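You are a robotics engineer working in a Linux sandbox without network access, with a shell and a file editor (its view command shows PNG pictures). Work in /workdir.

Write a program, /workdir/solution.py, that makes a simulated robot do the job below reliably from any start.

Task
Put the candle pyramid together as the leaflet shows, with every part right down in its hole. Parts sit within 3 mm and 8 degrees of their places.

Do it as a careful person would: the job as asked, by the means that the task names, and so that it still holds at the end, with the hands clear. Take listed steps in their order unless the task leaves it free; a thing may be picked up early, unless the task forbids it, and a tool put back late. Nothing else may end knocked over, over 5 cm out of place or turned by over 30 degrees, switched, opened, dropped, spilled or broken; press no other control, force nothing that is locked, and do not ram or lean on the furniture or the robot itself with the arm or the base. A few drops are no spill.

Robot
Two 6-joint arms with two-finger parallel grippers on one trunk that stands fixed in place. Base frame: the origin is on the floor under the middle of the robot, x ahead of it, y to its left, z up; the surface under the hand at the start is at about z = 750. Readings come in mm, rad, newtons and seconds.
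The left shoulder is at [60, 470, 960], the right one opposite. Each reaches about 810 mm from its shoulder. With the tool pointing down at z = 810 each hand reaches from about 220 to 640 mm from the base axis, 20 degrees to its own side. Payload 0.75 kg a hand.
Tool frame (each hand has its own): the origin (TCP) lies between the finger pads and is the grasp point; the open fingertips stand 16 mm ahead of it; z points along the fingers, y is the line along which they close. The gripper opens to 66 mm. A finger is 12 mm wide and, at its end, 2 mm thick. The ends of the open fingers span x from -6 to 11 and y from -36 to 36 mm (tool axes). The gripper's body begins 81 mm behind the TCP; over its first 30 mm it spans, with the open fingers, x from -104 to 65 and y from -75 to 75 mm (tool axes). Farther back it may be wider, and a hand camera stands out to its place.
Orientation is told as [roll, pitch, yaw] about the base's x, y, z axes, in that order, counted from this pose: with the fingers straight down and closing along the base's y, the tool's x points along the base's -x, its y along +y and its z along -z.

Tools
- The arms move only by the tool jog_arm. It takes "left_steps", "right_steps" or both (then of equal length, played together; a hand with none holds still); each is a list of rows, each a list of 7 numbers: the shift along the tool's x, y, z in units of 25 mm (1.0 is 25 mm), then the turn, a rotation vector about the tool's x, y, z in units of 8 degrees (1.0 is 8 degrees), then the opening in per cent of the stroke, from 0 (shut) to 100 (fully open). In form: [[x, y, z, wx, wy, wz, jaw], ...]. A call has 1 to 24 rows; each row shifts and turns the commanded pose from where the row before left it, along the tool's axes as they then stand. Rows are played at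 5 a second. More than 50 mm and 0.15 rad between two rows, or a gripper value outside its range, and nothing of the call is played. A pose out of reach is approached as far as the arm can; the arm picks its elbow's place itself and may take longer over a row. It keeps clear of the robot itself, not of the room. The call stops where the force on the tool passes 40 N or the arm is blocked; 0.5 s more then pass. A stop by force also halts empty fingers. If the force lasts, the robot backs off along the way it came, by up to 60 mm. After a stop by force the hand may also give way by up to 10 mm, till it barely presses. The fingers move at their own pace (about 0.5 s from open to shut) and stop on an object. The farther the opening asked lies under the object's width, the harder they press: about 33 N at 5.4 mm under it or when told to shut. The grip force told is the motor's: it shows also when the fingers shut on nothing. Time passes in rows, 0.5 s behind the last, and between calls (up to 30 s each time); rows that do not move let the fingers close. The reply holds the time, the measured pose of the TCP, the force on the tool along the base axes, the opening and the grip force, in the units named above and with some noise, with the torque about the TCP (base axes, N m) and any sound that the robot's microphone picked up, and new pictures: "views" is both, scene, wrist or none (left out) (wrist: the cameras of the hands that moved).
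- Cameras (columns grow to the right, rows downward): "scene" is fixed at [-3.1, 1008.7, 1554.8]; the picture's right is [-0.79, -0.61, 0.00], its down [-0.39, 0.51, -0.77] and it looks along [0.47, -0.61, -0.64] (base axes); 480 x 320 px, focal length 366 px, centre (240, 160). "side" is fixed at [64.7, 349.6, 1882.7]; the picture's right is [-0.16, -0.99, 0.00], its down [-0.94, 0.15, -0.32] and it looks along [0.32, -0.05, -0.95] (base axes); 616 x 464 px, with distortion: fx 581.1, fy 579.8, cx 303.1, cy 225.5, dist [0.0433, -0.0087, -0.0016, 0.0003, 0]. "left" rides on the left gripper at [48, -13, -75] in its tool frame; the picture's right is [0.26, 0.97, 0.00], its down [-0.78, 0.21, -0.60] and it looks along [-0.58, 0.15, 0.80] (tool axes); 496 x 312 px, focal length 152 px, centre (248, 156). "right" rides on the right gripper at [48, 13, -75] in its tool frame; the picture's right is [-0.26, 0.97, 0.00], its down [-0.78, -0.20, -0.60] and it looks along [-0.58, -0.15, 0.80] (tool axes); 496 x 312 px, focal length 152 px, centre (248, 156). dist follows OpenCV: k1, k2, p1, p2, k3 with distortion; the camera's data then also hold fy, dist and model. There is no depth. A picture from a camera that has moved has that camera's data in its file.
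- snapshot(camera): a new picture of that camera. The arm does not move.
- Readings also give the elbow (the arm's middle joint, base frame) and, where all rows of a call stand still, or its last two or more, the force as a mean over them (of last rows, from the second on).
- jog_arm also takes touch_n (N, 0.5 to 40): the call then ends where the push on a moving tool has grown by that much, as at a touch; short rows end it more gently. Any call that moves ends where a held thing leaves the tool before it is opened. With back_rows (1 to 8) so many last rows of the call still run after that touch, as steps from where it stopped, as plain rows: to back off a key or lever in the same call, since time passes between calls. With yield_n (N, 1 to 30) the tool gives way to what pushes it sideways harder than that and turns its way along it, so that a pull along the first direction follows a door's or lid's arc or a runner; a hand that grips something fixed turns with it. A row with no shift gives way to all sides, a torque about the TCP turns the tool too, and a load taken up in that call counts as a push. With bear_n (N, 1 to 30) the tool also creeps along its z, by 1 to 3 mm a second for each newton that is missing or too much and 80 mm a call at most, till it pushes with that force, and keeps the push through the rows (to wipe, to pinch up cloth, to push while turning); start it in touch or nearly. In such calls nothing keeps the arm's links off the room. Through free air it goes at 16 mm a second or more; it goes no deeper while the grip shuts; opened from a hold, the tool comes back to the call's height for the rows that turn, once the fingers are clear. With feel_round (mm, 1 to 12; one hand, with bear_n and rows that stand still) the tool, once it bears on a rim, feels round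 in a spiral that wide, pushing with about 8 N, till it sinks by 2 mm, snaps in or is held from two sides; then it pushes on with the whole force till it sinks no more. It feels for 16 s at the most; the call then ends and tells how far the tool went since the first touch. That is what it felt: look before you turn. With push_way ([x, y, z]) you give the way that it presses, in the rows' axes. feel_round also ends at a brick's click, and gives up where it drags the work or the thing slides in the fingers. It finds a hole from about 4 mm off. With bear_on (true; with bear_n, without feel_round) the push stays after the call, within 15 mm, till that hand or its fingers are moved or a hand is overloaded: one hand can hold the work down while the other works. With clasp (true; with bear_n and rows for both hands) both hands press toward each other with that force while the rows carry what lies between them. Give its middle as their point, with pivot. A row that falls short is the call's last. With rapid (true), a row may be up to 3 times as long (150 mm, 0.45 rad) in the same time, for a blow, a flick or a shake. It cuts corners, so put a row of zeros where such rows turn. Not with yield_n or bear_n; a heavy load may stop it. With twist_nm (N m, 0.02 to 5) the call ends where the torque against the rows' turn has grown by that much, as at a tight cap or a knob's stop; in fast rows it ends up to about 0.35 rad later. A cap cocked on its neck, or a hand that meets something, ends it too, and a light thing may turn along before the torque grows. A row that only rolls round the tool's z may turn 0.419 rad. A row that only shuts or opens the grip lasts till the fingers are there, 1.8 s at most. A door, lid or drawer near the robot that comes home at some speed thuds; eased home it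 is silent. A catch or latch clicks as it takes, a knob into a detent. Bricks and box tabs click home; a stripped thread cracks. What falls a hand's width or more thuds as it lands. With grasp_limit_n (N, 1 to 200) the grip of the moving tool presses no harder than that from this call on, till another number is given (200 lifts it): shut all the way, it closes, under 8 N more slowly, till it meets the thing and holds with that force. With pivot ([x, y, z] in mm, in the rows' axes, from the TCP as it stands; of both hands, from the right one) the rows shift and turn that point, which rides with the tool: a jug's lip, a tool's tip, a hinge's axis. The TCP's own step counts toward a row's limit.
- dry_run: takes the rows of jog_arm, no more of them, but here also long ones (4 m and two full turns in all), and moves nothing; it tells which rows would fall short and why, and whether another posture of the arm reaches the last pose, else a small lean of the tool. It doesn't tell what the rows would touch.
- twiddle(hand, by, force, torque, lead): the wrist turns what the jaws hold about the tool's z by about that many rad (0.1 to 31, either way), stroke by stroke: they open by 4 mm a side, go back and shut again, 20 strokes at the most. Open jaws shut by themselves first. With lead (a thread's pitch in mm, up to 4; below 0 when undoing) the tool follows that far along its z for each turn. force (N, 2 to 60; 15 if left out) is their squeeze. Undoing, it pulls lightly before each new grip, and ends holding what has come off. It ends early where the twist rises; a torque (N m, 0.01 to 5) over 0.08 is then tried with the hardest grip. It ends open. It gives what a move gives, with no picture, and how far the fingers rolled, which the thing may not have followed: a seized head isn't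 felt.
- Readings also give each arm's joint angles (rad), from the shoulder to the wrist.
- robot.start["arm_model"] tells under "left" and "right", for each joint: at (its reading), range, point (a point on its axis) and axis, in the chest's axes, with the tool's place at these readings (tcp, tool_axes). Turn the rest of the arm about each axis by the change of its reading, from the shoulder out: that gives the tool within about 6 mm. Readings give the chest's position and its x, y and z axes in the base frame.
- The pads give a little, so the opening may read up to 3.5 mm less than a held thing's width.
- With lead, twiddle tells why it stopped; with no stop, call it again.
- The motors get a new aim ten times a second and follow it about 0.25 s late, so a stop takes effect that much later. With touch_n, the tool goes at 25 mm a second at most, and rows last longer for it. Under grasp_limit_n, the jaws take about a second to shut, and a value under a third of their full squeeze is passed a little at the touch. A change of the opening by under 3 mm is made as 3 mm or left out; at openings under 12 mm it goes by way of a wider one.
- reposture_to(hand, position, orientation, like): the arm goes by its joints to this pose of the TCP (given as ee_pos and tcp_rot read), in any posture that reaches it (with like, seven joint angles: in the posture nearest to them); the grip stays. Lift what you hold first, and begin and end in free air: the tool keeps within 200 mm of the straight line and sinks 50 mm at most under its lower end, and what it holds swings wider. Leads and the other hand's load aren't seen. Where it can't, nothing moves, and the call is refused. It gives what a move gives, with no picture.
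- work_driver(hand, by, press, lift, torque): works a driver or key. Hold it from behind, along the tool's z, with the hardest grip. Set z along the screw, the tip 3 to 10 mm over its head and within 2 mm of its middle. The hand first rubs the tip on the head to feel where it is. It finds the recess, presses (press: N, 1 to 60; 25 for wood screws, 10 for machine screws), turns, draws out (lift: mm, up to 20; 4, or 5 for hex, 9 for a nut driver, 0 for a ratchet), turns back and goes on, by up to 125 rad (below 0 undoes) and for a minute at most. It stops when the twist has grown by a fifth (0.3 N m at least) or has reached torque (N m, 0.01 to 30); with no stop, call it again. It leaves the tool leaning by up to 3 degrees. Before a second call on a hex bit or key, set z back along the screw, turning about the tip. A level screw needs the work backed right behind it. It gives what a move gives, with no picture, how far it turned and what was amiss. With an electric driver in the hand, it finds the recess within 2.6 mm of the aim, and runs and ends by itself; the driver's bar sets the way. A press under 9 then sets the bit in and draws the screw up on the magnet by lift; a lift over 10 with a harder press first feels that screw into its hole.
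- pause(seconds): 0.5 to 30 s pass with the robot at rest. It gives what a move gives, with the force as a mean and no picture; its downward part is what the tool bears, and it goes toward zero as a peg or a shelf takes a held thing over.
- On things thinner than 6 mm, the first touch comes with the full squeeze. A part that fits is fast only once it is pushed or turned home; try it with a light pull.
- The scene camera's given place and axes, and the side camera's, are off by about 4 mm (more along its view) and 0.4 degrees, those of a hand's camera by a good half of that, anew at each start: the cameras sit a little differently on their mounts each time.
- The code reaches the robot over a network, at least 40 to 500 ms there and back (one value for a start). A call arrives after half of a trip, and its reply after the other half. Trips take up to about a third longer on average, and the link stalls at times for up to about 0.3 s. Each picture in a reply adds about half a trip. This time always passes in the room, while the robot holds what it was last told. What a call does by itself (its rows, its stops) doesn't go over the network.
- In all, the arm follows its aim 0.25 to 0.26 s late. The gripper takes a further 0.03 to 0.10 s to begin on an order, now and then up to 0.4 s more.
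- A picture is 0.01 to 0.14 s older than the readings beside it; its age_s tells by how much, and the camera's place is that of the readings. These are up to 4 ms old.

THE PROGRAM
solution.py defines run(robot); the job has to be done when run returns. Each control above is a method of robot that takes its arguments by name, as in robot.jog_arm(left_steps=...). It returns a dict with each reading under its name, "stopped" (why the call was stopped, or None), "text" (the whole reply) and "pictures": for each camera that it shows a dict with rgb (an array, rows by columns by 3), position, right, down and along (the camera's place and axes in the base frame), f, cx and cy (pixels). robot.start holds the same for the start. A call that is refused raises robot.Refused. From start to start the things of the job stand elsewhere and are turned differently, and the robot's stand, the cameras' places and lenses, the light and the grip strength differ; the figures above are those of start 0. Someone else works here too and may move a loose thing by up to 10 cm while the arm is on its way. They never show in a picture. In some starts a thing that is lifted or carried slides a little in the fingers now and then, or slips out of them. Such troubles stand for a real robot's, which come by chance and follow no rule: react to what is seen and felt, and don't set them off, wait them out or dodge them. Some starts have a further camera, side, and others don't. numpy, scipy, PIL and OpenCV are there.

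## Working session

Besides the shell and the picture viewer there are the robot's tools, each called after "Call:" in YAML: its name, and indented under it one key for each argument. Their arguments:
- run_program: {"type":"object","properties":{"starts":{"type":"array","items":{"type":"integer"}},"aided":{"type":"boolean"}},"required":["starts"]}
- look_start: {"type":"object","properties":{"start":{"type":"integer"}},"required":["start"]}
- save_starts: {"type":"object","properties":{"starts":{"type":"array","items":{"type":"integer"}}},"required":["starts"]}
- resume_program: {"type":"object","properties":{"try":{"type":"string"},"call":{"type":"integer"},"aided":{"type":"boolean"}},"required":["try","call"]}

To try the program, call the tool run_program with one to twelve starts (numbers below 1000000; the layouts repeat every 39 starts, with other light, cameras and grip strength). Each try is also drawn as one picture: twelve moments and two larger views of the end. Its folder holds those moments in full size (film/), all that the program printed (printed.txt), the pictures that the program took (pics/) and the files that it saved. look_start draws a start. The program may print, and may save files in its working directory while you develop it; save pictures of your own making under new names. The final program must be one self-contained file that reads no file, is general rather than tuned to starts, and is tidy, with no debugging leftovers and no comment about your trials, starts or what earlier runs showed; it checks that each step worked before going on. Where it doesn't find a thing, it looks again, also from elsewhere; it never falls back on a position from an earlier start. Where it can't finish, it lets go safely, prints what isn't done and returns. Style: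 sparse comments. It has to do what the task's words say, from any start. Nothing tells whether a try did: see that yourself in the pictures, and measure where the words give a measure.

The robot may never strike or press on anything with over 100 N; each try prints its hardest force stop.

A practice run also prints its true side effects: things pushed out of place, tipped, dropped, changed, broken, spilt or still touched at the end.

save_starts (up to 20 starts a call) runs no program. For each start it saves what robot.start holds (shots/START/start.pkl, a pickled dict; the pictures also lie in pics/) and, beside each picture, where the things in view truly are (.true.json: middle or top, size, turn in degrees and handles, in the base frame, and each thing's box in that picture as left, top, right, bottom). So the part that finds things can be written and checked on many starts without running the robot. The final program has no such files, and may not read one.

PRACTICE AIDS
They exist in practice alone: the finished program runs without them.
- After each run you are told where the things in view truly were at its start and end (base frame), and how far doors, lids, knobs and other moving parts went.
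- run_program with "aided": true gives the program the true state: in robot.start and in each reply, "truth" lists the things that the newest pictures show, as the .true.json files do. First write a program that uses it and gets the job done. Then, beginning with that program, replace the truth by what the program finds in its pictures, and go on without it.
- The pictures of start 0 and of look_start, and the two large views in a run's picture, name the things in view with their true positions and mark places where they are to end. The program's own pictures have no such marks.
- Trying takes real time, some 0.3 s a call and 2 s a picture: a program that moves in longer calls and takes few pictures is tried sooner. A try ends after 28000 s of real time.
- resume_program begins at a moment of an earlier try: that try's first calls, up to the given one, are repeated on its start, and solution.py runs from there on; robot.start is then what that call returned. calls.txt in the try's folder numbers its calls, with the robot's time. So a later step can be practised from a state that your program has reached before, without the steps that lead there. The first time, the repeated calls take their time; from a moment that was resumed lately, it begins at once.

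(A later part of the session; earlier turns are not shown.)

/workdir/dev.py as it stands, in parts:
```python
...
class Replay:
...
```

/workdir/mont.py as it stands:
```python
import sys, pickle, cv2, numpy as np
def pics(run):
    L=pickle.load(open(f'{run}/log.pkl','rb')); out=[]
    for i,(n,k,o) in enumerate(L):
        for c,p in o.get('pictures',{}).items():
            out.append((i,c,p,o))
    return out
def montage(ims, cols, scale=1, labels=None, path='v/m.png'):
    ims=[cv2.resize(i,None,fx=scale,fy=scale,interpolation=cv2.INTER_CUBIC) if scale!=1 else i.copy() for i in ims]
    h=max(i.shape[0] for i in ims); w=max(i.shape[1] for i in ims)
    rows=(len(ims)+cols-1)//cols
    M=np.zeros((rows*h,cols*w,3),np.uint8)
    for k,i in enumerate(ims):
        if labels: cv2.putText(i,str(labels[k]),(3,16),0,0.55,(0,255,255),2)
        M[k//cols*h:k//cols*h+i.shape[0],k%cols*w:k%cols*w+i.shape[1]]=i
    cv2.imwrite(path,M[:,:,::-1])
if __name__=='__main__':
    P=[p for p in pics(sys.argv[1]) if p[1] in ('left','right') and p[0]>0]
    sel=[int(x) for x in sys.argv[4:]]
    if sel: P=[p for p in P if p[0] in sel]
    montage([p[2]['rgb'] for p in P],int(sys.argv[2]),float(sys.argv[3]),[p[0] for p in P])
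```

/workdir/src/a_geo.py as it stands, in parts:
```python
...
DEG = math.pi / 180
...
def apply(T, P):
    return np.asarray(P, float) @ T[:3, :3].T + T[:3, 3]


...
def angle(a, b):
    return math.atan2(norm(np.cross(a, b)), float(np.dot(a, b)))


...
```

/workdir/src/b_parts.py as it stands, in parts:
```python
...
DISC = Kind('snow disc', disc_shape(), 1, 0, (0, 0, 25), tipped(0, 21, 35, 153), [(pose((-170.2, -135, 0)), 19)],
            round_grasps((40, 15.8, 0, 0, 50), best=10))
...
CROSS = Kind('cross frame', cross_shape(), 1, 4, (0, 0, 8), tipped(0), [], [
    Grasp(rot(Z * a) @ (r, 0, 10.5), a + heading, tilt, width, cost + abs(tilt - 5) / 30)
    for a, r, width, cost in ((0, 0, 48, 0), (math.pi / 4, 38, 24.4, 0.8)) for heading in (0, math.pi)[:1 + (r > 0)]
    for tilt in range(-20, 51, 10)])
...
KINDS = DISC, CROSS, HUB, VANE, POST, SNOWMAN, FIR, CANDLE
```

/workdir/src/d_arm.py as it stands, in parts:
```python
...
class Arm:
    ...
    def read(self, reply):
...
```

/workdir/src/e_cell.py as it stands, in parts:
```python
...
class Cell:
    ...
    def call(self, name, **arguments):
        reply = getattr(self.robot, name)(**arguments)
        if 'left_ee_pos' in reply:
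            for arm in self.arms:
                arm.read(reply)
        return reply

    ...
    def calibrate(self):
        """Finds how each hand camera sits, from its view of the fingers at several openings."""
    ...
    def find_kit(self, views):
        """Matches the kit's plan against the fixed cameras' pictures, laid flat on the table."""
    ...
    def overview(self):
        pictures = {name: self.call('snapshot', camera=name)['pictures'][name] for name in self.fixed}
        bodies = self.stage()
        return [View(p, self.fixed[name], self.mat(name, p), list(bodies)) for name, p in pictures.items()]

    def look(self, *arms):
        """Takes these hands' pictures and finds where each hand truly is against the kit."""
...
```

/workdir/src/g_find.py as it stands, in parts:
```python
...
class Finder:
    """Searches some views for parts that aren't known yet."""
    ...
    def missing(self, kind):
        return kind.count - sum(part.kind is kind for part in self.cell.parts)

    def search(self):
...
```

```bash
cd /workdir && cat src/d_arm.py src/e_cell.py
```

```text
# ---------------------------------------------------------------- the arms

def finger_shape(side):
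    def inner(z):
        return 0.75 + 0.087 * (15 - z)

    mirror, s = np.diag([1.0, side, 1, 1]), Shape(1.5)
    blade = [(x, inner(18) + t, 18) for x in (-2.2, 7.8) for t in (0, 1.4)]
    blade += [(x, y, z) for x, z in ((-26.2, -53.9), (19.5, -39.4)) for y in (inner(z), 26.8)]
    knuckle = [(17.4 + 10 * math.cos(a), -48.8 + 10 * math.sin(a)) for a in np.radians([-70, -25, 15, 50, 85])]
    s.hull(BLACK, apply(mirror, blade))
    s.hull(BLACK, apply(mirror, [(x, y, z) for x, z in knuckle + [(0, -50)] for y in (inner(z), 27)]), edges=False)
    s.box(BLACK, (-17, 19), (inner(-57), 27), (-90, -52), mirror, edges=False).done()
    s.edges = s.edges[(s.edges[:, 2] > -30) | ((s.edges[:, 2] > -48) & (s.edges[:, 0] < 0))]
    return s


FINGERS = {side: finger_shape(side) for side in (1, -1)}
PALM = Shape().box(OTHER, (-50, 50), (-75, 75), (-150, -81), edges=False).box(
    OTHER, (-104, 66), (-32, 32), (-150, -81), edges=False).box(
    OTHER, (32, 68), (-32, 32), (-90, -58), edges=False).lathe(OTHER, [(42, -235), (42, -150)]).done()
LINK = Shape().lathe(OTHER, [(50, -30), (50, 310)]).done()
# Spread of the errors learnt from pictures: zero, give and gain of each joint, stand, tool, rest at this posture.
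ERRORS = np.r_[np.array([1, 1, 1.2, 2.5, 2, 2.5, 0.01, 0.1, 0.2, 0.5, 0.7, 0.01, 0.4, 0.5, 0.3, 0.3, 0.5, 0.2]) * DEG,
               5, 4, 4, np.full(3, 0.4 * DEG), 1, 1, 2.5, np.full(3, 0.3 * DEG), 1, 1, 1, np.full(3, 0.22 * DEG)]


class Arm:
    def __init__(self, robot, side):
        self.robot, self.side = robot, side
        model = robot.start['arm_model'][side]
        points, axes, at, ranges = (np.delete(model[k], 2, 0) for k in ('point', 'axis', 'at', 'range'))
        self.signs = np.where([1, 0, 0, 1, 0, 1], np.sign(axes[0, 2]), 1.0)
        self.shoulder = points[1] + robot.start['chest position']
        upper = points[2] - points[1]
        self.upper, self.fore, self.palm = norm(upper), norm(points[4] - points[2]), norm(model['tcp'] - points[4])
        self.crook = math.atan2((rot(-Z * at[0] * self.signs[0]) @ upper)[0], upper[2]) - at[1]
        self.low, self.high = ranges[:, 0] + 0.08, ranges[:, 1] - 0.08
        self.low[4] = 0.2
        self.lag = np.radians([[0.3, 1.6, 0.8, 0.15, 0.3, 0.25], [-0.3, 0.25, 0.0, -0.15, 0.0, -0.25]])
        self.errors, self.doubt = np.zeros(len(ERRORS)), np.diag(ERRORS ** 2)
        self.q, self.opening, self.node, self.body = None, 100.0, None, None
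        self.read(robot.start)
        self.aim, self.in_step = self.q.copy(), False
        self.mount = inv(self.fk(self.q)) @ camera_pose(robot.start['pictures'][side])

    def frames(self, q):
        waist = rot(Z * q[0])
        fore = waist @ rot(Y * (q[1] + q[2]))
        rolled = fore @ rot(Z * q[3])
        R = rolled @ rot(Y * q[4]) @ rot(Z * q[5])
        elbow = self.shoulder + waist @ (math.sin(q[1] + self.crook), 0, math.cos(q[1] + self.crook)) * self.upper
        wrist = elbow + fore[:, 2] * self.fore
        return (pose(wrist + R[:, 2] * self.palm, R), np.array([self.shoulder] * 2 + [elbow] + [wrist] * 3),
                np.array([Z, waist[:, 1], waist[:, 1], fore[:, 2], rolled[:, 1], R[:, 2]]))

    def fk(self, q):
        return self.frames(q)[0]

    def jacobian(self, q, point=(0, 0, 0)):
        T, points, axes = self.frames(q)
        return np.vstack([np.cross(axes, apply(T, point) - points).T, axes.T])

    def ik(self, T):
        w = T[:3, 3] - T[:3, 2] * self.palm - self.shoulder
        d, a, b = norm(w), self.upper, self.fore
        if not 100 < d < a + b - 0.5:
            return None
        down, q0 = math.atan2(math.hypot(w[0], w[1]), w[2]), math.atan2(w[1], w[0])
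        q1 = down - math.acos((a * a + d * d - b * b) / (2 * a * d)) - self.crook
        pitch = down + math.acos((b * b + d * d - a * a) / (2 * b * d))
        R = (rot(Z * q0) @ rot(Y * pitch)).T @ T[:3, :3]
        return np.array([q0, q1, pitch - q1, math.atan2(R[1, 2], R[0, 2]), math.acos(np.clip(R[2, 2], -1, 1)),
                         math.atan2(R[2, 1], -R[2, 0])])

    def weight(self, q):
        """Rough torque of the arm's own weight at each joint, in N m."""
        T, points, axes = self.frames(q)
        masses = ((8, (points[1] + 2 * points[2]) / 3, 1), (8, (points[2] + 2 * points[3]) / 3, 2),
                  (8.5, points[3] + 75 * T[:3, 2], 5))
        return sum(m / 1000 * dot(np.cross(Z, p - points), axes) * (np.arange(6) <= k) for m, p, k in masses)

    def lags(self, q):
        """How far each joint rests from its aim after it has turned down, and up."""
        return self.lag * np.clip(np.abs(self.weight(q)) / (1, 6.5, 4.2, 1, 1, 1), (1, 0.3, 0.6, 1, 1, 1), (1, 2, 2, 1, 1, 1))

    def _joint_terms(self, q):
        return np.array([np.ones(6), self.weight(q), q - (0, 0.3, 1.3, 0, 1, 0)])

    def hand(self, q=None):
        """Where the tool truly is at these joint readings."""
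        q, e = self.q if q is None else q, self.errors
        T = self.fk(q + (e[:18].reshape(3, 6) * self._joint_terms(q)).sum(0)) @ pose(e[24:27], rot(e[27:30]))
        return nudge(shifted(spin(1, e[21:24], self.shoulder) @ T, e[18:21]), e[30:])

    def error_rates(self):
        T, J = self.fk(self.q), self.jacobian(self.q)
        stand = np.eye(6)
        stand[:3, 3:] = np.cross(np.eye(3), T[:3, 3] - self.shoulder).T
        return np.hstack([*(J * t for t in self._joint_terms(self.q)), stand, np.kron(np.eye(2), T[:3, :3]), np.eye(6)])

    def belief(self):
        H = self.error_rates()
        return self.hand(), H @ self.doubt @ H.T + spread(0.12, 0.03)

    def learn(self, T, cov):
        """Takes in the tool's pose and its covariance after a fit that began from belief()."""
        mean, before = self.belief()
        gain = self.doubt @ self.error_rates().T @ np.linalg.inv(before)
        self.errors = self.errors + gain @ gap(T, mean)
        self.doubt = self.doubt - gain @ (before - cov) @ gain.T
        self.errors[30:] += gap(T, self.hand())

    def solve(self, T):
        """Joint readings at which the tool truly stands at T, or None."""
        aim = T
        for _ in range(4):
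            q = self.ik(aim)
            if q is None:
                return None
            aim = nudge(aim, gap(T, self.hand(q)))
        return q if (q > self.low).all() and (q < self.high).all() else None

    def read(self, reply):
        q = np.delete(reply[self.side + '_joint angles'], 2) * self.signs
        roll, pitch, yaw = reply[self.side + '_tcp_rot']
        T = pose(reply[self.side + '_ee_pos'], rot(Z * yaw) @ rot(Y * pitch) @ rot(X * roll) @ np.diag([-1.0, 1, -1]))
        weights = np.array([8, 8, 8, 1500, 1500, 1500.0])
        J = self.jacobian(q) * weights[:, None]
        q = q + np.linalg.solve(J.T @ J + 2500 ** 2 * np.eye(6), J.T @ (weights * gap(T, self.fk(q))))
        if self.q is not None:
            keep = np.where(np.arange(len(ERRORS)) < 30, 1, math.exp(-norm(q - self.q) / 0.8))
            self.errors = self.errors * keep
            self.doubt = self.doubt * np.outer(keep, keep) + np.diag((1 - keep ** 2) * ERRORS ** 2)
        self.q, self.width, self.reply = q, reply[self.side + '_gripper_width'], reply

    def links(self, q=None):
        _, points, _ = self.frames(self.q if q is None else q)
        return [pose(a, swing(Z, b - a)) for a, b in (points[1:3], points[2:4])]


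def camera_pose(picture):
    U, _, V = np.linalg.svd(np.c_[picture['right'], picture['down'], picture['along']])
    return pose(picture['position'], U @ V)


def finger_nodes(hand, width):
    return [Node(pose((0, side * width / 2, 0)), hand, shape) for side, shape in FINGERS.items()]


# ---------------------------------------------------------------- the robot in its room

MAT_HEIGHT = 762.0
KIT = kit_shape()
ROOM = Shape().box(TABLE, (-265, 135), (-560, 520), (-40, -12), edges=False).box(
    OTHER, (0, 6), (-232, 197), (-10, 300), pose((127, 0, -2), rot(Y * 22 * DEG)), edges=False).done()

STAND = Shape().box(OTHER, (-250, 172), (-620, 620), (-260, -126), edges=False).lathe(
    OTHER, [(85, -126), (85, 30)], (60, 470, 0)).lathe(OTHER, [(85, -126), (85, 30)], (60, -470, 0)).done()


class Trouble(Exception):
    pass


class Part:
    """A part that lies loose on the kit, hangs in an arm's hand or sits in its seat."""

    def __init__(self, kind, T, cov, on):
        self.kind, self.node = kind, Node(None, None, kind.shape)
        self.rest(T, cov, on)

    def world(self):
        return self.node.world() if self.arm is None else self.arm.hand() @ self.node.T

    def rest(self, T, cov, on, seat=None):
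        self.node.T, self.node.parent = inv(on.world()) @ T, on
        self.cov, self.arm, self.seat = cov, None, seat

    def hang(self, arm, T, cov):
        self.node.T, self.node.parent = T, arm.node
        self.cov, self.arm, self.seat = cov, arm, None


class Seat:
    """A place for a part on the kit or on another part, and how deep the part goes in there."""

    def __init__(self, T, depth, on):
        self.T, self.depth, self.on = T, depth, on

    def world(self):
        return self.on.world() @ self.T


class Cell:
    def __init__(self, robot):
        self.robot, self.parts, self.hazards, self.mats = robot, [], [], {}
        self.left, self.right = self.arms = Arm(robot, 'left'), Arm(robot, 'right')
        self.kit, self.room = Node(np.eye(4), None, KIT), Node(np.eye(4), None, ROOM)
        self.stand = Node(pose(robot.start['chest position']), None, STAND)
        self.fixed = {name: Node(camera_pose(p)) for name, p in robot.start['pictures'].items()
                      if name not in ('left', 'right')}

    def other(self, arm):
        return self.right if arm is self.left else self.left

    def call(self, name, **arguments):
        reply = getattr(self.robot, name)(**arguments)
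        if 'left_ee_pos' in reply:
            for arm in self.arms:
                arm.read(reply)
        return reply

    def play(self, arm, aims, **options):
        """Sends a row for each aim, given as joint angles. Tells whether all were played."""
        rows, T, ahead = [], arm.fk(arm.aim), list(aims)
        while ahead:
            step = inv(T) @ arm.fk(ahead[0])
            shift, turn = step[:3, 3], rotvec(step[:3, :3])
            if norm(shift) > 48 or norm(turn) > 0.14 or np.abs(ahead[0] - arm.aim).max() > 0.15:
                ahead.insert(0, (arm.aim + ahead[0]) / 2)
            else:
                rows.append([*(shift / 25).tolist(), *(turn / (8 * DEG)).tolist(), arm.opening])
                T, arm.aim = arm.fk(ahead[0]), ahead.pop(0)
        for k in range(0, len(rows), 24):
            reply = self.call('jog_arm', **{arm.side + '_steps': rows[k:k + 24]}, **options)
            if reply['stopped'] or 'out of reach' in reply['text']:
                print('stopped:', reply['stopped'] or 'out of reach')
                arm.in_step = False
                return False
        return True

    def resync(self, arm):
        """Sets the commanded pose, which is unknown at first and after a stop, to where the arm rests."""
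        aim = arm.q - arm.lags(arm.q).mean(0)
        T = arm.fk(aim)
        R = T[:3, :3] @ np.diag([-1.0, 1, -1])
        turn = [math.atan2(R[2, 1], R[2, 2]), -math.asin(R[2, 0]), math.atan2(R[1, 0], R[0, 0])]
        self.call('reposture_to', hand=arm.side, position=T[:3, 3].tolist(), orientation=turn,
                  like=np.insert(aim * arm.signs, 2, 0).tolist())
        arm.aim, arm.in_step = aim, True

    def follow(self, arm, path, **options):
        """Takes the joints through these readings, leading each by its friction, and leaves them slack there."""
        if not arm.in_step:
            self.resync(arm)
        aims, last, way = [], arm.q, np.zeros(6)
        for q in path:
            moving = np.abs(q - last) > 0.05 * DEG
            way, last = np.where(moving, np.sign(q - last), way), np.where(moving, q, last)
            down, up = arm.lags(q)
            aims.append(q - (down + up) / 2 + way * (down - up) / 2)
        far = np.abs(path[-1] - arm.q) > 1.5 * DEG
        done = self.play(arm, aims + [aims[-1], path[-1] - (down + up) / 2], **options)
        if done and np.abs(arm.q - path[-1]).max() < 1.2 * DEG:
            arm.lag += 0.2 * np.array([way < 0, way > 0]) * far * (arm.q - path[-1])
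        return done

    def settle(self, arm, goal, tolerance, point=(0, 0, 0), tries=8):
        """Frees the sticking joints with short kicks till a point on the tool is near where it belongs."""
        extra = np.zeros(6)
        for _ in range(tries):
            J = arm.jacobian(goal, point)
            miss = goal - arm.q
            if norm(J[:3] @ miss) < tolerance and norm(J[3:] @ miss) < 0.8 * DEG * max(tolerance, 0.6):
                return True
            weights = np.array([1, 1, 1, 35, 35, 35.0])
            lever = np.linalg.norm(J * weights[:, None], axis=0)
            best = min((np.array(c, bool) for c in itertools.product((0, 1), repeat=6) if 0 < sum(c) <= 5),
                       key=lambda c: self._remainder(J * weights[:, None], miss, c)[1] ** 2 + 0.07 * c.sum()
                       + ((lever * c * 0.04 * DEG) ** 2).sum())
            step = self._remainder(J * weights[:, None], miss, best)[0]
            down, up = arm.lags(arm.q)
            rest, way = arm.q - (down + up) / 2, np.sign(step)
            kick, before = way * ((down - up) / 2 + extra) + step, arm.q
            if not self.play(arm, [rest + kick, rest + kick, rest + step]):
                return False
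            extra = np.where(best, np.where((arm.q - before) * way < 0.3 * np.abs(step), extra + 0.08 * DEG, 0), extra)
        return False

    @staticmethod
    def _remainder(J, miss, chosen):
        step = np.zeros(6)
        A = J[:, chosen]
        step[chosen] = np.linalg.solve(A.T @ A + 100 * np.eye(chosen.sum()), A.T @ J @ miss)
        return step, norm(J @ (miss - step))

    def grip(self, arm, width, **options):
        arm.opening = float(np.clip(width / 0.66, 0, 100))
        self.call('jog_arm', **{arm.side + '_steps': [[0] * 6 + [arm.opening]] * 3}, **options)

    def mat(self, name, picture):
        if name not in self.mats:
            colour = mat_colour(picture['rgb'])
            if colour is None:
                return next(iter(self.mats.values()), np.array([85.0, 115, 85]))
            self.mats[name] = colour
        return self.mats[name]

    def calibrate(self):
        """Finds how each hand camera sits, from its view of the fingers at several openings."""
        cameras, views = [Node(arm.mount, Node(np.eye(4))) for arm in self.arms], ([], [])
        for opening in (22, 55, 100):
            rows = [[0] * 6 + [opening]] * 4
            pictures = self.call('jog_arm', left_steps=rows, right_steps=rows, views='wrist')['pictures']
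            for arm, camera, seen in zip(self.arms, cameras, views):
                picture, fingers = pictures[arm.side], finger_nodes(camera.parent, arm.width)
                seen.append(View(picture, camera, self.mat(arm.side, picture), fingers, camera.parent))
        for arm, camera, seen in zip(self.arms, cameras, views):
            fingers = [b for view in seen for b in view.bodies]
            align(seen, fingers, camera, spread(2.5, 0.1))
            fit(seen, fingers, {camera: (arm.mount, spread(2.5, 0.12))}, ROUGH[1:] + FINE)
            arm.mount = camera.T

    def stage(self):
        """Fresh nodes for the hands as they stand, and all that a camera may see."""
        bodies = [self.kit, self.room, self.stand]
        for arm in self.arms:
            arm.node = Node(arm.hand())
            bodies += finger_nodes(arm.node, arm.width) + [Node(T, None, LINK) for T in arm.links()]
            arm.body = Node(np.eye(4), arm.node, PALM)
            bodies.append(arm.body)
        for part in self.parts:
            if part.arm:
                part.node.parent = part.arm.node
        return bodies + [part.node for part in self.parts]

    def dress(self, views):
        """Brings earlier views up to date with the parts that are known now."""
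        shapes = [kind.shape for kind in KINDS]
        for view in views:
            view.bodies = [b for b in view.bodies if b.shape not in shapes] + [p.node for p in self.parts if not p.arm]
        return views

    def find_kit(self, views):
        """Matches the kit's plan against the fixed cameras' pictures, laid flat on the table."""
        cell, half = 5.0, 110
        x, y = np.mgrid[-400:1400:cell, -900:1300:cell]
        floor = np.stack([x, y, np.full(x.shape, MAT_HEIGHT)], -1)
        green, brown = np.zeros((2, *x.shape), np.float32)
        for view in views:
            uv, depth = view.project(floor)
            seen = view.inside(uv) & (depth > 0)
            mat, wood = view.lookup(MAT, uv), np.maximum(view.lookup(RACK, uv), view.lookup(BOARD, uv))
            green += seen * (mat - 0.7 * view.lookup(TABLE, uv))
            brown += seen * wood
        u, v = np.mgrid[-half:half + 1, -half:half + 1] * cell
        eye = np.array([0, 0, 2e4])
        plan = KIT.cast(eye, unit(np.stack([u, v, 0 * u], -1).reshape(-1, 3) - eye))[1].reshape(u.shape)
        rim = cv2.dilate((plan != OTHER).astype(np.uint8), np.ones((13, 13))) & (plan == OTHER)
        plans = (plan == MAT) - 2.0 * rim, 3.0 * ((plan == RACK) | (plan == BOARD))
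        best = -np.inf
        for turn in range(0, 360, 3):
            warp = cv2.getRotationMatrix2D((half, half), turn, 1)
            score = sum(cv2.matchTemplate(seen, cv2.warpAffine(p.astype(np.float32), warp, p.shape), cv2.TM_CCORR)
                        for seen, p in zip((green, brown), plans))
            if score.max() > best:
                best, (i, j) = score.max(), np.unravel_index(score.argmax(), score.shape)
                self.kit.T = pose(floor[i + half, j + half], rot(Z * turn * DEG))
        cov = spread((10, 10, 0.01), (0.01, 0.01, 2))
        align(views, [self.kit], self.kit, cov)
        priors = {self.kit: (self.kit.T, cov), **{v.camera: (v.camera.T, spread(5, 0.5)) for v in views}}
        fit(views, [self.kit], priors, ROUGH + FINE)
        self.room.T = self.kit.T
        return support(views, [self.kit])[0] > 0.4

    def overview(self):
        pictures = {name: self.call('snapshot', camera=name)['pictures'][name] for name in self.fixed}
        bodies = self.stage()
        return [View(p, self.fixed[name], self.mat(name, p), list(bodies)) for name, p in pictures.items()]

    def look(self, *arms):
        """Takes these hands' pictures and finds where each hand truly is against the kit."""
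        rows = {arm.side + '_steps': [[0] * 6 + [arm.opening]] for arm in arms}
        pictures = self.call('jog_arm', views='wrist', **rows)['pictures']
        bodies, views = self.stage(), []
        for arm in arms:
            picture, camera = pictures[arm.side], Node(arm.mount, arm.node)
            view = View(picture, camera, self.mat(arm.side, picture), [b for b in bodies if b is not arm.body], arm.node)
            view.sure = self.locate(arm, view)
            views.append(view)
        return views

    def locate(self, arm, view):
        mean, cov = arm.belief()
        vague = np.trace(cov[3:, 3:]) > (1.2 * DEG) ** 2
        for attempt in range(3):
            arm.node.T = mean
            if vague or attempt:
                align([view], [self.kit], arm.node, cov if vague else cov + spread(5, 0.7) * attempt ** 2, 900)
            found = fit([view], [self.kit], {arm.node: (mean, cov)}, ROUGH[1:] + FINE)[arm.node]
            view.score, count = support([view], [self.kit])
            if view.score > 0.55 and count > 40:
                arm.learn(arm.node.T, found)
                return True
        arm.node.T = mean
        return False
```

```bash
cd /workdir && cat src/f_paths.py src/g_find.py src/h_plan.py
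```

```text
# ---------------------------------------------------------------- keeping clear

def finger_cloud():
    fine, coarse = FINGERS[1].surface(3.5)[0], FINGERS[1].surface(8.0)[0]
    return np.vstack([fine[fine[:, 2] > -5], coarse[coarse[:, 2] <= -5]])


FINGER_CLOUD, PALM_CLOUD = finger_cloud(), PALM.surface(14.0)[0]


def finger_points(width):
    one = FINGER_CLOUD + (0, width / 2, 0)
    return np.vstack([one, one * (1, -1, 1)])


class Sweep:
    """How far a hand, with what it holds, keeps from everything else."""

    def __init__(self, cell, arm, width, held=None, ignore=(), extra=(), alone=False):
        self.arm = arm
        self.points = np.vstack([finger_points(width), PALM_CLOUD])
        self.margins = np.interp(self.points[:, 2], (-90, -50, 0, 18), (7, 3.5, 1.5, 0.5))
        if held is not None:
            self.points = np.vstack([self.points, held])
            self.margins = np.r_[self.margins, np.zeros(len(held))]
        self.floor = cell.kit.T[2, 3] - 12
        bodies = [(b.shape, b.T) for b in (cell.kit, cell.room, cell.stand)] + cell.hazards + list(extra)
        bodies += [(p.kind.shape, p.world()) for p in cell.parts if p not in ignore and p.arm is not arm
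                   and not (alone and p.arm)]
        if not alone:
            other = cell.other(arm)
            bodies += hand_bodies(other, other.q, other.width)
        self.bodies = [(shape, inv(T), apply(T, shape.middle)) for shape, T in bodies]

    def room(self, q, T=None, enough=10.0):
        P = apply(self.arm.hand(q) if T is None else T, self.points)
        elbow, wrist = self.arm.frames(q)[1][2:4]
        P, margins = np.vstack([P, np.linspace(elbow, wrist, 8)]), np.r_[self.margins, np.full(8, 50)]
        least = min(enough, (P[:, 2] - self.floor - margins).min())
        for shape, back, middle in self.bodies:
            if least < -4:
                break
            near = dot(P - middle, P - middle) < (shape.radius + margins + least) ** 2
            if near.any():
                reach = margins[near].max() + least + 1
                least = min(least, (shape.distance(apply(back, P[near]), reach) - margins[near]).min())
        return least

    def passes(self, a, b, need, slack):
        """Whether the straight way in joint space keeps `need` mm clear; less is asked near the given tight postures."""
        lever, s = np.array([700, 700, 600, 330, 330, 110.0]), 0.0
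        length = norm((b - a) * lever) + 1e-6
        while s < 1:
            q = a + (b - a) * s
            wanted = min([need] + [room - 1 + 0.08 * norm((q - at) * lever) for at, room in slack])
            room = self.room(q, enough=45.0)
            if room < wanted:
                return False
            s += max(room - wanted / 2, 8) / length
        return True


def hand_bodies(arm, q, width):
    T = arm.hand(q)
    return [(PALM, T), *((s, T @ pose((0, side * width / 2, 0))) for side, s in FINGERS.items()),
            *((LINK, link) for link in arm.links(q))]


def sweep_now(cell, arm, ignore=()):
    held = [apply(p.node.T, p.kind.points) for p in cell.parts if p.arm is arm]
    return Sweep(cell, arm, arm.width if held else arm.opening * 0.66, held[0] if held else None, ignore)


def route(sweep, start, goal):
    """Joint postures from start to goal that keep clear, by way of lifted ones where need be."""
    arm = sweep.arm
    slack = [(q, sweep.room(q, enough=30.0)) for q in (start, goal)]

    def lifted(q, height, tries=0):
        T = arm.hand(q)
        inward = unit((arm.shoulder - T[:3, 3]) * (1, 1, 0))
        for share in (0, 0.3, 0.7):
            up = arm.solve(shifted(T, (Z + inward * share) * height))
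            if up is not None and np.abs(up - q).max() < 1.2:
                break
        else:
            up = q - np.eye(6)[1] * height / 450
        return np.clip(up + RNG.normal(size=6) * (1, 1, 1, 1, 1, 0) * min(tries / 150, 0.3), arm.low, arm.high)

    ways = [[], *([lifted(start, h), lifted(goal, h)] for h in (40, 80, 130, 190))]
    ways = itertools.chain(ways, ([lifted(q, h, n * (h > 60)) for q, h in zip(
        (start, start, goal, goal), RNG.uniform((20, 70, 70, 20), (60, 260, 260, 60)))] for n in range(120)))
    for n, way in enumerate(ways):
        way = [start, *way, goal]
        if all(sweep.passes(a, b, 22 if n < 40 else 12, slack) for a, b in zip(way, way[1:])):
            return way
    raise Trouble('no clear way for the %s arm' % arm.side)


def travel(cell, arm, goal, ignore=()):
    for _ in range(3):
        way, path = route(sweep_now(cell, arm, ignore), arm.q, goal), []
        for a, b in zip(way, way[1:]):
            count = 2 + int(max(norm(arm.fk(a)[:3, 3] - arm.fk(b)[:3, 3]) / 26, np.abs(b - a).max() / 0.085))
            path += [a + (b - a) * (0.5 * s + 1.5 * s * s - s ** 3) for s in np.arange(1, count + 1) / count]
        if cell.follow(arm, path):
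            return
    raise Trouble('the %s arm is held up' % arm.side)


def line(arm, goal, step):
    """Joint postures along the straight way of the tool from where it is."""
    start = arm.hand()
    d = gap(goal, start)
    count = 1 + int(max(norm(d[:3]), norm(d[3:]) * 200) / step)
    path = [arm.solve(nudge(start, d * k / count)) for k in range(1, count + 1)]
    if any(q is None for q in path) or np.abs(np.diff([arm.q, *path], axis=0)).max() > 0.7:
        raise Trouble('out of the reach of the %s arm' % arm.side)
    return path


def slide(cell, arm, goal, step=8.0, tolerance=None, point=(0, 0, 0), **options):
    path = line(arm, goal, step)
    done = cell.follow(arm, path, **options)
    if done and tolerance:
        cell.settle(arm, path[-1], tolerance, point)
    return done


def vantage(cell, arm, target, distance, cost, sees=None, **options):
    """A clear posture from which the hand's camera has the target in the open upper half of its picture."""
    sweep, found = Sweep(cell, arm, arm.width, **options), []
    heading = math.atan2(*(target - arm.shoulder)[1::-1])
    for turn, slope, far, (u, v) in itertools.product(
            np.radians([0, -15, 15, -30, 30, -50, 50, -75, 75]), np.radians([5, 15, 25, 35, 45, 55, 65, 80]),
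            distance * np.array([1, 1.3, 1.7, 2.3]), ((0, -0.3), (0, -0.6))):
        sight = rot(Z * (heading + turn)) @ (math.cos(slope), 0, -math.sin(slope))
        ray = arm.mount[:3, :3] @ unit((u, v, 1))
        R = tool(heading + turn, math.pi / 2 - slope - math.atan2(-ray[0], ray[2]))
        R = swing(R @ ray, sight) @ R
        T = pose(target - far * sight - R @ arm.mount[:3, 3], R)
        if arm.ik(T) is not None:
            found.append((cost(sight, far) + 0.2 * abs(turn) - 0.2 * v, len(found), T))
    for _, _, T in sorted(found):
        q = arm.solve(T)
        if q is not None and sweep.room(q, T, 25.0) >= 25 and (sees is None or sees(apply(T, arm.mount[:3, 3]))):
            return q
    return None


# ---------------------------------------------------------------- finding parts

class Evidence:
    """For each material, how much better it would explain a view's pixels than the known things do."""

    def __init__(self, view):
        self.view, self.step = view, 2 if view.hand else 1
        v, u = np.mgrid[0:view.size[1]:self.step, 0:view.size[0]:self.step]
        self.shape, self.rays = u.shape, view.rays(np.c_[u.ravel(), v.ravel()])
        self.match = np.log(view.match[:, v, u] / np.float32(255) + np.float32(0.15))
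        self.depth, self.colour = np.full(u.size, np.inf), np.full(u.size, OTHER)
        self.weight = 1.0 if view.hand else 0.5
        self.add(view.bodies)

    def add(self, bodies):
        depth, colour, _ = cast([(b.shape, b.world()) for b in bodies], self.view.eye(), self.rays)
        self.depth, self.colour = np.minimum(depth, self.depth), np.where(depth < self.depth, colour, self.colour)
        colour, around = self.colour.reshape(self.shape), np.ones((3, 3), np.uint8)
        known = np.full(self.shape, -2, np.float32)
        for c in np.unique(colour):
            near = cv2.dilate((colour == c).astype(np.uint8), around) > 0
            known = np.maximum(known, np.where(near, self.match[c] if c != OTHER else -0.3, -2))
        self.gain = np.clip(self.match - known, -1, 1).astype(np.float32)
        self.free = cv2.erode(np.minimum(self.depth, 1e4).astype(np.float32).reshape(self.shape), around)

    def at(self, P, colours):
        """Gain at these points, and whether they can be seen."""
        uv, depth = self.view.project(P)
        u, v = (np.clip(uv[..., k] / self.step + 0.5, 0, self.shape[1 - k] - 1).astype(int) for k in (0, 1))
        sight = self.view.eye() - P
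        far = np.sqrt(dot(sight, sight))
        seen = self.view.inside(uv, 0) & (depth > 20) & (far < self.free[v, u] + 6 + 0.03 * far)
        return self.gain[colours, v, u], seen * self.weight * np.minimum(300 / far, 1.3), sight / far[..., None]


def kit_heights():
    x, y = np.mgrid[-300:180:4, -560:520:4]
    eye = np.array([0, 0, 1e5])
    rays = unit(np.stack([x, y, 0 * x], -1).reshape(-1, 3) - eye)
    depth = KIT.cast(eye, rays)[0]
    return np.c_[x.ravel(), y.ravel()], np.where(np.isfinite(depth), eye[2] + depth * rays[:, 2], -12).reshape(x.shape)


GRID, HEIGHTS = kit_heights()


def ground(P):
    """Height of the kit under points given in its own frame."""
    i, j = (np.clip((P[..., k] - GRID[0, k]) / 4 + 0.5, 0, HEIGHTS.shape[k] - 1).astype(int) for k in (0, 1))
    return HEIGHTS[i, j]


class Finder:
    """Searches some views for parts that aren't known yet."""

    def __init__(self, cell, views):
        self.cell, self.views = cell, cell.dress(views)
        self.evidence = [Evidence(view) for view in views]

    def score(self, kind, poses):
        """How well poses on the kit explain the views, from about -1 to 1."""
        poses = self.cell.kit.T @ poses
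        P = kind.skin @ poses[:, :3, :3].transpose(0, 2, 1) + poses[:, None, :3, 3]
        N = kind.normals @ poses[:, :3, :3].transpose(0, 2, 1)
        total = weight = 0
        for e in self.evidence:
            if e.at(P[::7, ::9], MAT)[1].any():
                gain, seen, sight = e.at(P, kind.colours)
                w = seen * np.maximum(dot(N, sight), 0)
                total, weight = total + (w * gain).sum(1), weight + w.sum(1)
        return total / (weight + 0.08 * len(kind.skin)) + np.zeros(len(poses))

    def climb(self, kind, T, shift, turn):
        for scale in (1, 0.8, 0.6, 0.4, 0.25):
            d = RNG.normal(size=(120, 6)) * RNG.uniform(0.2, 1.2, (120, 1)) * scale
            d[0] = 0
            key = T @ pose(kind.key)
            poses = np.array([nudge(key, x) for x in d * np.r_[shift, np.radians(turn)]]) @ pose(-kind.key)
            P = kind.skin @ poses[:, :3, :3].transpose(0, 2, 1) + poses[:, None, :3, 3]
            under = np.where(ground(P) < 0, -12, 0)
            score = self.score(kind, poses) - 0.03 * np.maximum((under - P[..., 2]).max(1) - 1, 0)
            T = poses[score.argmax()]
        return score.max(), T

    def guesses(self, kind):
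        found = []
        for R in kind.rests:
            height = -((kind.points - kind.key) @ R[2]).min()
            keys = np.c_[GRID, np.maximum(HEIGHTS.ravel(), 0) * (HEIGHTS.ravel() < 18.5) + height - 4 * (kind is VANE)]
            total = weight = 0
            for e in self.evidence:
                gain, seen, _ = e.at(apply(self.cell.kit.T, keys), kind.colour)
                total, weight = total + gain * seen, weight + seen
            heat = cv2.GaussianBlur((total / (weight + 0.5)).reshape(HEIGHTS.shape), (0, 0), kind.girth / 8)
            peaks = np.nonzero(((heat == cv2.dilate(heat, np.ones((5, 5)))) & (heat > 0.05)).ravel())[0]
            turns = [spin(a * DEG)[:3, :3] @ R for a in range(0, 360, 12)] if R[2, 2] < 0.99 or kind.folds else [R]
            for k in peaks[np.argsort(-heat.ravel()[peaks])[:6]]:
                poses = np.array([pose(keys[k] - Q @ kind.key, Q) for Q in turns])
                score = self.score(kind, poses)
                found.append((score.max(), len(found), poses[score.argmax()]))
        return [T for _, _, T in sorted(found, reverse=True)[:5]]

    def confirm(self, kind, T, cov):
        """Fits a guess to the edges; gives the part and how well the views bear it out."""
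        part = Part(kind, self.cell.kit.T @ T, cov, self.cell.kit)
        for view in self.views:
            view.bodies.append(part.node)
        views = nearest_views(self.views, part, 4)
        prior = about(cov, T[:3, :3] @ kind.key)
        part.cov = fit(views, [part.node], {part.node: (T, prior)}, ROUGH[2:] + FINE[:3])[part.node]
        edges, count = support(views, [part.node])
        for view in self.views:
            view.bodies.remove(part.node)
        colour = self.score(kind, part.node.T[None])[0]
        clash = any(p.kind.shape.distance(apply(inv(p.world()) @ part.world(), kind.points)).min() < -4
                    for p in self.cell.parts)
        return part, 0 if clash or count < 15 or colour < 0.2 else edges + 0.5 * colour

    def accept(self, part):
        self.cell.parts.append(part)
        self.cell.dress(self.views)
        for e in self.evidence:
            e.add([part.node])

    def missing(self, kind):
        return kind.count - sum(part.kind is kind for part in self.cell.parts)

    def search(self):
        for kind in KINDS:
            for T, _ in kind.holders if kind not in (FIR, SNOWMAN) else ():
                if self.missing(kind) and self.score(kind, T[None])[0] > 0.35:
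                    part, quality = self.confirm(kind, T, spread(1.5, 1.5))
                    if quality > 1.05:
                        self.accept(part)
        for least in (1.0, 0.8):
            for kind in KINDS:
                while self.missing(kind):
                    guesses = self.guesses(kind) + [T for T, _ in kind.holders if self.score(kind, T[None])[0] > 0.1]
                    climbed = sorted((self.climb(kind, T, (4, 4, 5), (7, 7, 7)) for T in guesses), key=lambda c: -c[0])
                    tried = [self.confirm(kind, U, spread(4, 7)) for score, T in climbed[:3] if score > 0.2
                             for U in kind.look_alikes(T)]
                    part, quality = max(tried, key=lambda t: t[1], default=(None, 0))
                    if quality < least:
                        break
                    self.accept(part)


def nearest_views(views, part, most):
    """The views that show a part best."""
    rated = []
    for view in views:
        count = len(Edges(view, [part.node]).uv)
        if count > 8:
            rated.append((count * (1 if view.hand else 0.3), len(rated), view))
    return [view for _, _, view in sorted(rated, reverse=True)[:most]]


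def about(cov, point):
    """The covariance of a pose whose errors are given as shifts and turns about a point at this offset from its origin."""
    A = np.eye(6)
    A[:3, 3:] = np.cross(point, np.eye(3)).T
    return A @ cov @ A.T


# ---------------------------------------------------------------- choosing grasps

BACK_OFF, HOVER = 40.0, 16.0


def awkwardness(arm, q):
    near_limit = np.maximum(0.25 - np.minimum(q - arm.low, arm.high - q), 0).sum()
    return 6 * near_limit + 0.35 * abs(q[3]) + 0.12 * abs(q[5]) + 3 * max(0.75 - q[2], 0) + 2 * max(0.5 - q[4], 0)


class Stance:
    """How an arm takes or leaves a part: the grasp, the part's pose, the opening and the clear way in and out."""

    def __init__(self, arm, grasp, T, opening, way, cost):
        self.arm, self.grasp, self.T, self.opening, self.way, self.cost = arm, grasp, T, opening, way, cost


class Site:
    """A pose of a part, with the stances that an arm has there. `rise` is how far the part is lifted out or lowered in."""

    def __init__(self, cell, arm, part, T, rise, spins=None, ignore=()):
        self.cell, self.arm, self.part, self.T, self.rise = cell, arm, part, T, rise
        self.spins, self.ignore = part.kind.spins() if spins is None else spins, [part, *ignore]
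        self.sweeps, self.reached, self.best = {}, {}, {}

    def sweep(self, width, with_part):
        if (width, with_part) not in self.sweeps:
            extra = [(self.part.kind.shape, self.T)] if with_part else []
            self.sweeps[width, with_part] = Sweep(self.cell, self.arm, width, None, self.ignore, extra, alone=True)
        return self.sweeps[width, with_part]

    def reachable(self, grasp):
        if grasp not in self.reached:
            arm, found = self.arm, []
            for a in self.spins:
                q = arm.ik(self.T @ spin(a) @ grasp.T)
                if q is not None and (q > arm.low).all() and (q < arm.high).all():
                    found.append((awkwardness(arm, q), a))
            self.reached[grasp] = sorted(found)
        return self.reached[grasp]

    def bound(self, grasp):
        found = self.reachable(grasp)
        return found[0][0] if found else math.inf

    def stance(self, grasp):
        if grasp not in self.best:
            best = None
            for cost, a in self.reachable(grasp):
                if best and cost >= best.cost:
                    break
                found = self.check(grasp, self.T @ spin(a), cost)
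                if found and (best is None or found.cost < best.cost):
                    best = found
            self.best[grasp] = best
        return self.best[grasp]

    def room(self, sweep, hand, moves, enough):
        """The least room of the hand at these shifts of its pose; negative where the arm doesn't reach."""
        for move in moves:
            T = shifted(hand, move)
            q = self.arm.solve(T)
            enough = -9.0 if q is None else sweep.room(q, T, enough)
            if enough < 0:
                break
        return enough

    def check(self, grasp, T, cost):
        hand = T @ grasp.T
        lifts = np.outer(np.linspace(0, self.rise, 2 + int(self.rise / 15)), Z)
        held = self.room(self.sweep(grasp.width, False), hand, lifts, 6.0)
        best = None
        for spare, extra in ((20, 0), (13, 0.4), (8, 1)) if held >= 0 else ():
            opening = min(grasp.width + spare, 66)
            for way in (-hand[:3, 2], unit(Z - hand[:3, 2]), Z):
                room = self.room(self.sweep(opening, True), hand, np.outer((0, 0.25, 0.6, 1), way * BACK_OFF), held)
                if room >= 0:
                    total = cost + extra + 3 * (1 - room / 6) ** 2
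                    if best is None or total < best.cost:
                        best = Stance(self.arm, grasp, T, opening, way, total)
                    if room >= 2:
                        return best
        return best


def transfer(source, target, limit=math.inf):
    """The cheapest grasp that works at both sites: its cost and the two stances."""
    best = None
    bounds = [(g.cost + source.bound(g) + target.bound(g), k) for k, g in enumerate(source.part.kind.grasps)]
    for bound, k in sorted(bounds):
        if bound >= limit:
            break
        grasp = source.part.kind.grasps[k]
        take = source.stance(grasp)
        leave = take and target.stance(grasp)
        if leave and grasp.cost + take.cost + leave.cost < limit:
            limit = grasp.cost + take.cost + leave.cost
            best = limit, take, leave
    return best


def seats_of(cell, kind):
    """Where parts of this kind belong; none while the part that carries them isn't home."""
    home = {part.kind: part.node for part in cell.parts if part.seat}
    if kind is DISC:
        return [Seat(pose((0, 0, 4.4)), 19, cell.kit)]
    if kind in (FIR, SNOWMAN):
        return [Seat(pose((x, 0, 19.3)), 8, home[DISC]) for x in (PEG_AT, -PEG_AT)]
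    if kind is POST:
        return [Seat(pose(apply(spin(a), (POST_AT, POST_AT, BOARD_TOP - 15))), 15, cell.kit) for a in QUARTERS]
    if kind is CROSS:
        return [Seat(pose((0, 0, 127)), 18.5, cell.kit)]
    if kind is CANDLE:
        return [Seat(pose(apply(spin(a), (CUP_AT, 0, 19.5))), 11.5, cell.kit) for a in QUARTERS]
    if kind is HUB:
        return [Seat(pose((0, 0, 36)), 101.5, cell.kit)]
    return [Seat(spin(k * math.pi / 3) @ pose((SLOT_AT, 0, 146.2)), 15, home[HUB]) for k in range(6)]
```

```bash
cd /workdir && cat build.sh x5.py dev_log.py dev.py offl.py
```

```text
cat src/[a-z]_*.py "$@" > solution.py


PARKS = {'left': (300, 620, 1060), 'right': (300, -520, 1060)}


def park(cell, arm):
    travel(cell, arm, arm.solve(pose(PARKS[arm.side], tool(0))))


def run(robot):
    c = Cell(robot); L, R = c.arms
    c.calibrate(); c.find_kit(c.overview()); views = c.look(L, R)
    K = c.kit.T
    lid = Shape().box(OTHER, (-290, 130), (-480, 440), (0, 175), edges=False).done()
    c.hazards = [(lid, K)]
    park(c, R)
    for arm, spots in ((L, ((-150, 300), (20, 320), (-160, 80), (-10, 0), (-170, -120), (0, -170))), (R, ((-160, -360), (20, -350), (-80, -200)))):
        for x, y in spots:
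            q = vantage(c, arm, apply(K, (x, y, 20)), 270, lambda sight, far: far / 150 + 1.5 * abs(sight[2] + 0.85))
            if q is None: print('none', x, y); continue
            travel(c, arm, q); v = c.look(arm)[0]; print(round(v.score, 2), round(norm(v.eye() - apply(K, (x, y, 20)))), end='; ')
        park(c, arm)
    c.overview()


import pickle as _pk, time as _tm
class _Rec:
    def __init__(s, robot):
        s._r, s.start, s.Refused, s._f, s.n = robot, robot.start, robot.Refused, open('rec.pkl', 'wb'), 0
        s._put('start', {}, robot.start)
    def _put(s, name, k, o):
        if isinstance(o, dict) and o.get('pictures'):
            o = dict(o, pictures={c: dict(p, rgb=cv2.imencode('.png', p['rgb'])[1]) for c, p in o['pictures'].items()})
        _pk.dump((name, k, o), s._f); s._f.flush()
    def __getattr__(s, name):
        def f(**k):
            s.n += 1
            try: o = getattr(s._r, name)(**k)
            except s.Refused as e: s._put(name, k, str(e)); raise
            s._put(name, k, o); return o
        return f
_run = run
def run(robot):
    _run(robot if type(robot).__name__ == 'Replay' else _Rec(robot))
import glob, pickle, sys, time, os
exec(compile(''.join(open(f).read() for f in sorted(glob.glob('/workdir/src/?_*.py'))),'all.py','exec'))
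import offl
from mont import montage
np.set_printoptions(suppress=True,linewidth=200,precision=2)
def rec(run):
    f=open(f'{run}/rec.pkl','rb'); out=[]
    try:
        while 1: out.append(pickle.load(f))
    except EOFError: return out
def dec(o):
    if isinstance(o,dict) and o.get('pictures'): o=dict(o,pictures={c:dict(p,rgb=cv2.imdecode(p['rgb'],1)) if p['rgb'].ndim<3 else p for c,p in o['pictures'].items()})
    return o
def draw(view,targets=None,sc=2,crop=None,dots=True):
    im=cv2.resize((255*(view.rgb/255.)**0.8).astype(np.uint8),None,fx=sc,fy=sc,interpolation=cv2.INTER_CUBIC)
    e=Edges(view,[b for b in view.bodies if b.shape not in (ROOM,LINK,PALM)] if targets is None else targets)
    if len(e.uv) and dots:
        r,q=e.search(2)
        for uv,a,b in zip(e.uv,r,q):
            u,v=np.round((uv+0.5)*sc-0.5).astype(int); im[v-(sc>1.5):v+1,u-(sc>1.5):u+1]=(0,255,255) if abs(a)<.9 and b>.25 else (255,0,255)
    if crop: im=im[int(crop[1]*sc):int(crop[3]*sc),int(crop[0]*sc):int(crop[2]*sc)].copy()
    return im
class Done(BaseException): pass
class Replay:
    class Refused(Exception): pass
    def __init__(s,run,stop=None): s.R=rec(run); s.start=dec(s.R[0][2]); s.n=0; s.stop=stop or len(s.R)-1; s.bad=0
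    def __getattr__(s,name):
        def f(**k):
            if s.n>=s.stop: raise Done()
            s.n+=1; n,kk,o=s.R[s.n]
            if n!=name or set(k)!=set(kk) or any(np.shape(k[a])!=np.shape(kk[a]) for a in k):
                if not s.bad: print('DIVERGED at',s.n,name,n)
                s.bad+=1
                if n!=name: raise Done()
            if isinstance(o,str): raise s.Refused(o)
            return dec(o)
        return f
def replay(run,stop=None,patch=None,quiet=True,src=None):
    import io,contextlib
    G={'__name__':'sol'}; exec(compile(open(src or run+'/solution.py').read(),'sol.py','exec'),G); r=Replay(run,stop); G['ROBOT']=r
    if patch: patch(G)
    cwd=os.getcwd(); os.chdir('/tmp')
    try:
        with contextlib.redirect_stdout(io.StringIO() if quiet else sys.stdout): G['run'](r)
    except Done as e:
        tb=e.__traceback__; G['FRAMES']=[]
        while tb: G['FRAMES'].append(tb.tb_frame); tb=tb.tb_next
    except Exception as e: print('ended by',repr(e))
    finally: os.chdir(cwd)
    if r.bad: print('diverged',r.bad)
    return G
import pickle, json, glob, cv2, numpy as np
from mont import montage, pics
def truth0(s):
    th={}
    for f in glob.glob(f'shots/{s}/pics/*.true.json'):
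        for t in json.load(open(f))['things']: th[(t['name'],tuple(t['centre']))]=t
    return list(th.values())
def kitoff(s):
    P=[t['centre'] for t in truth0(s) if t['name']=='turned post']
    return np.array([min(p[0] for p in P)-360,P[0][1]-460,0.])
def start(s): return pickle.load(open(f'shots/{s}/start.pkl','rb'))
def proj(p,X):
    d=X-p['position']; z=d@p['along']; x=d@p['right']/z; y=d@p['down']/z
    if 'dist' in p:
        k1,k2,p1,p2,k3=p['dist']; r2=x*x+y*y; g=1+k1*r2+k2*r2**2+k3*r2**3
        x,y=x*g+2*p1*x*y+p2*(r2+2*x*x),y*g+p1*(r2+2*y*y)+2*p2*x*y
    return np.stack([p['cx']+p['f']*x,p['cy']+p.get('fy',p['f'])*y],-1)
```

```bash
cd /workdir && cat > dev_find.py <<'EOF'
exec(open('dev.py').read())
NAMES={'snow disc':DISC,'cross frame':CROSS}
def survey(run):
    """Rebuilds cell and views from a recorded survey with the current src."""
    r=Replay(run); c=Cell(r); views=[]
    c.calibrate(); c.find_kit(c.overview())
    while r.n<r.stop:
        n,k,o=r.R[r.n+1]
        if n=='jog_arm' and k.get('views')=='wrist':
            views+=c.look(*[a for a in c.arms if a.side+'_steps' in k])
        elif n=='snapshot': views+=c.overview()
        else: c.call(n,**k)
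    truth={}
    for n,k,o in r.R:
        if isinstance(o,dict):
            for t in o.get('truth') or []:
                truth[t['name'],tuple(np.round(np.array(t['centre'])/6))]=t
    return c,views,list(truth.values())
EOF
cat > t30.py <<'EOF'
exec(open('dev_find.py').read())
for s in sys.argv[1:]:
    t0=time.time(); c,views,truth=survey(f'runs/014_start{s}'); t1=time.time()
    f=Finder(c,views); t2=time.time(); f.search(); t3=time.time()
    print('start',s,'views',len(views),'times %.1f %.1f %.1f'%(t1-t0,t2-t1,t3-t2),'missing',{k.name:f.missing(k) for k in KINDS if f.missing(k)})
    if len(sys.argv)==2:
        for t in truth: print('  T',t['name'],np.array(t['centre'])-c.kit.T[:3,3],t.get('tilt'),t.get('yaw'))
        for p in c.parts: print('  P',p.kind.name,apply(p.node.T,p.kind.shape.middle),round(angle(p.node.T[:3,2],Z)/DEG),np.sqrt(np.diag(p.cov))[:3])
EOF
python t30.py 0
```

```text
start 0 views 13 times 2.5 1.0 11.8 missing {'post': 1, 'candle': 1}
  T snow disc [-240.32 -140.61   19.  ] 43 177.0
  T wooden fir [-133.32  127.39   32.  ] 0 58.0
  T wooden snowman [-219.32   94.39   31.  ] 0 161.0
  T turned post [-166.32  168.39   76.  ] 0 -90.0
  T pyramid candle [-166.32 -246.61   35.  ] 0 -90.0
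  T turned post [-86.32 168.39  76.  ] 0 -90.0
  T pyramid candle [ -86.32 -246.61   35.  ] 0 -90.0
  T turned post [ -6.32 168.39  76.  ] 0 -90.0
  T pyramid candle [  -6.32 -246.61   35.  ] 0 -89.0
  T turned post [ 73.68 168.39  76.  ] 0 -90.0
  T pyramid candle [  73.68 -246.61   35.  ] 0 -90.0
  T cross frame [105.68 361.39   5.  ] 0 174.0
  T hub shaft [ -28.32 -289.61   67.  ] 139 -39.0
  T wooden vane [-212.32  241.39    7.  ] 2 -39.0
  T wooden vane [-96.32 302.39  15.  ] 4 90.0
  T wooden vane [-186.32 -366.61   15.  ] 4 -90.0
  P vane [-95.84 303.69  19.7 ] 4 [0.31 0.34 0.71]
  P vane [-185.19 -364.13   20.92] 5 [0.17 0.4  0.76]
  P vane [-100.67 -363.38   20.64] 4 [0.26 0.2  0.79]
  P vane [ -16.77 -363.33   21.5 ] 4 [0.61 0.22 1.07]
  P vane [  67.6 -363.3   21.1] 4 [0.9  0.3  1.11]
  P post [-165.34  170.12   75.47] 0 [0.19 0.21 0.25]
  P post [-85.44 170.11  75.5 ] 0 [0.27 0.22 0.24]
  P post [ -5.36 170.12  74.86] 0 [0.43 0.26 0.38]
  P candle [-165.14 -244.72   35.07] 0 [0.4  1.25 0.51]
  P candle [ -85.1  -245.14   34.25] 0 [0.7  1.15 0.85]
  P snow disc [-238.07 -139.57   18.23] 42 [0.16 0.19 0.19]
  P cross frame [104.55 361.34   6.03] 1 [0.64 0.51 0.6 ]
  P hub shaft [ -29.5  -287.78   67.67] 140 [0.57 0.56 0.67]
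  P vane [-211.94  243.57   10.53] 7 [0.58 0.58 1.4 ]
  P snowman [-218.33   96.25   31.92] 0 [0.37 0.35 0.54]
  P candle [  -5.62 -244.76   38.28] 1 [1.25 1.13 1.45]
  P fir [-132.42  129.2    31.27] 1 [0.49 0.39 0.55]
```

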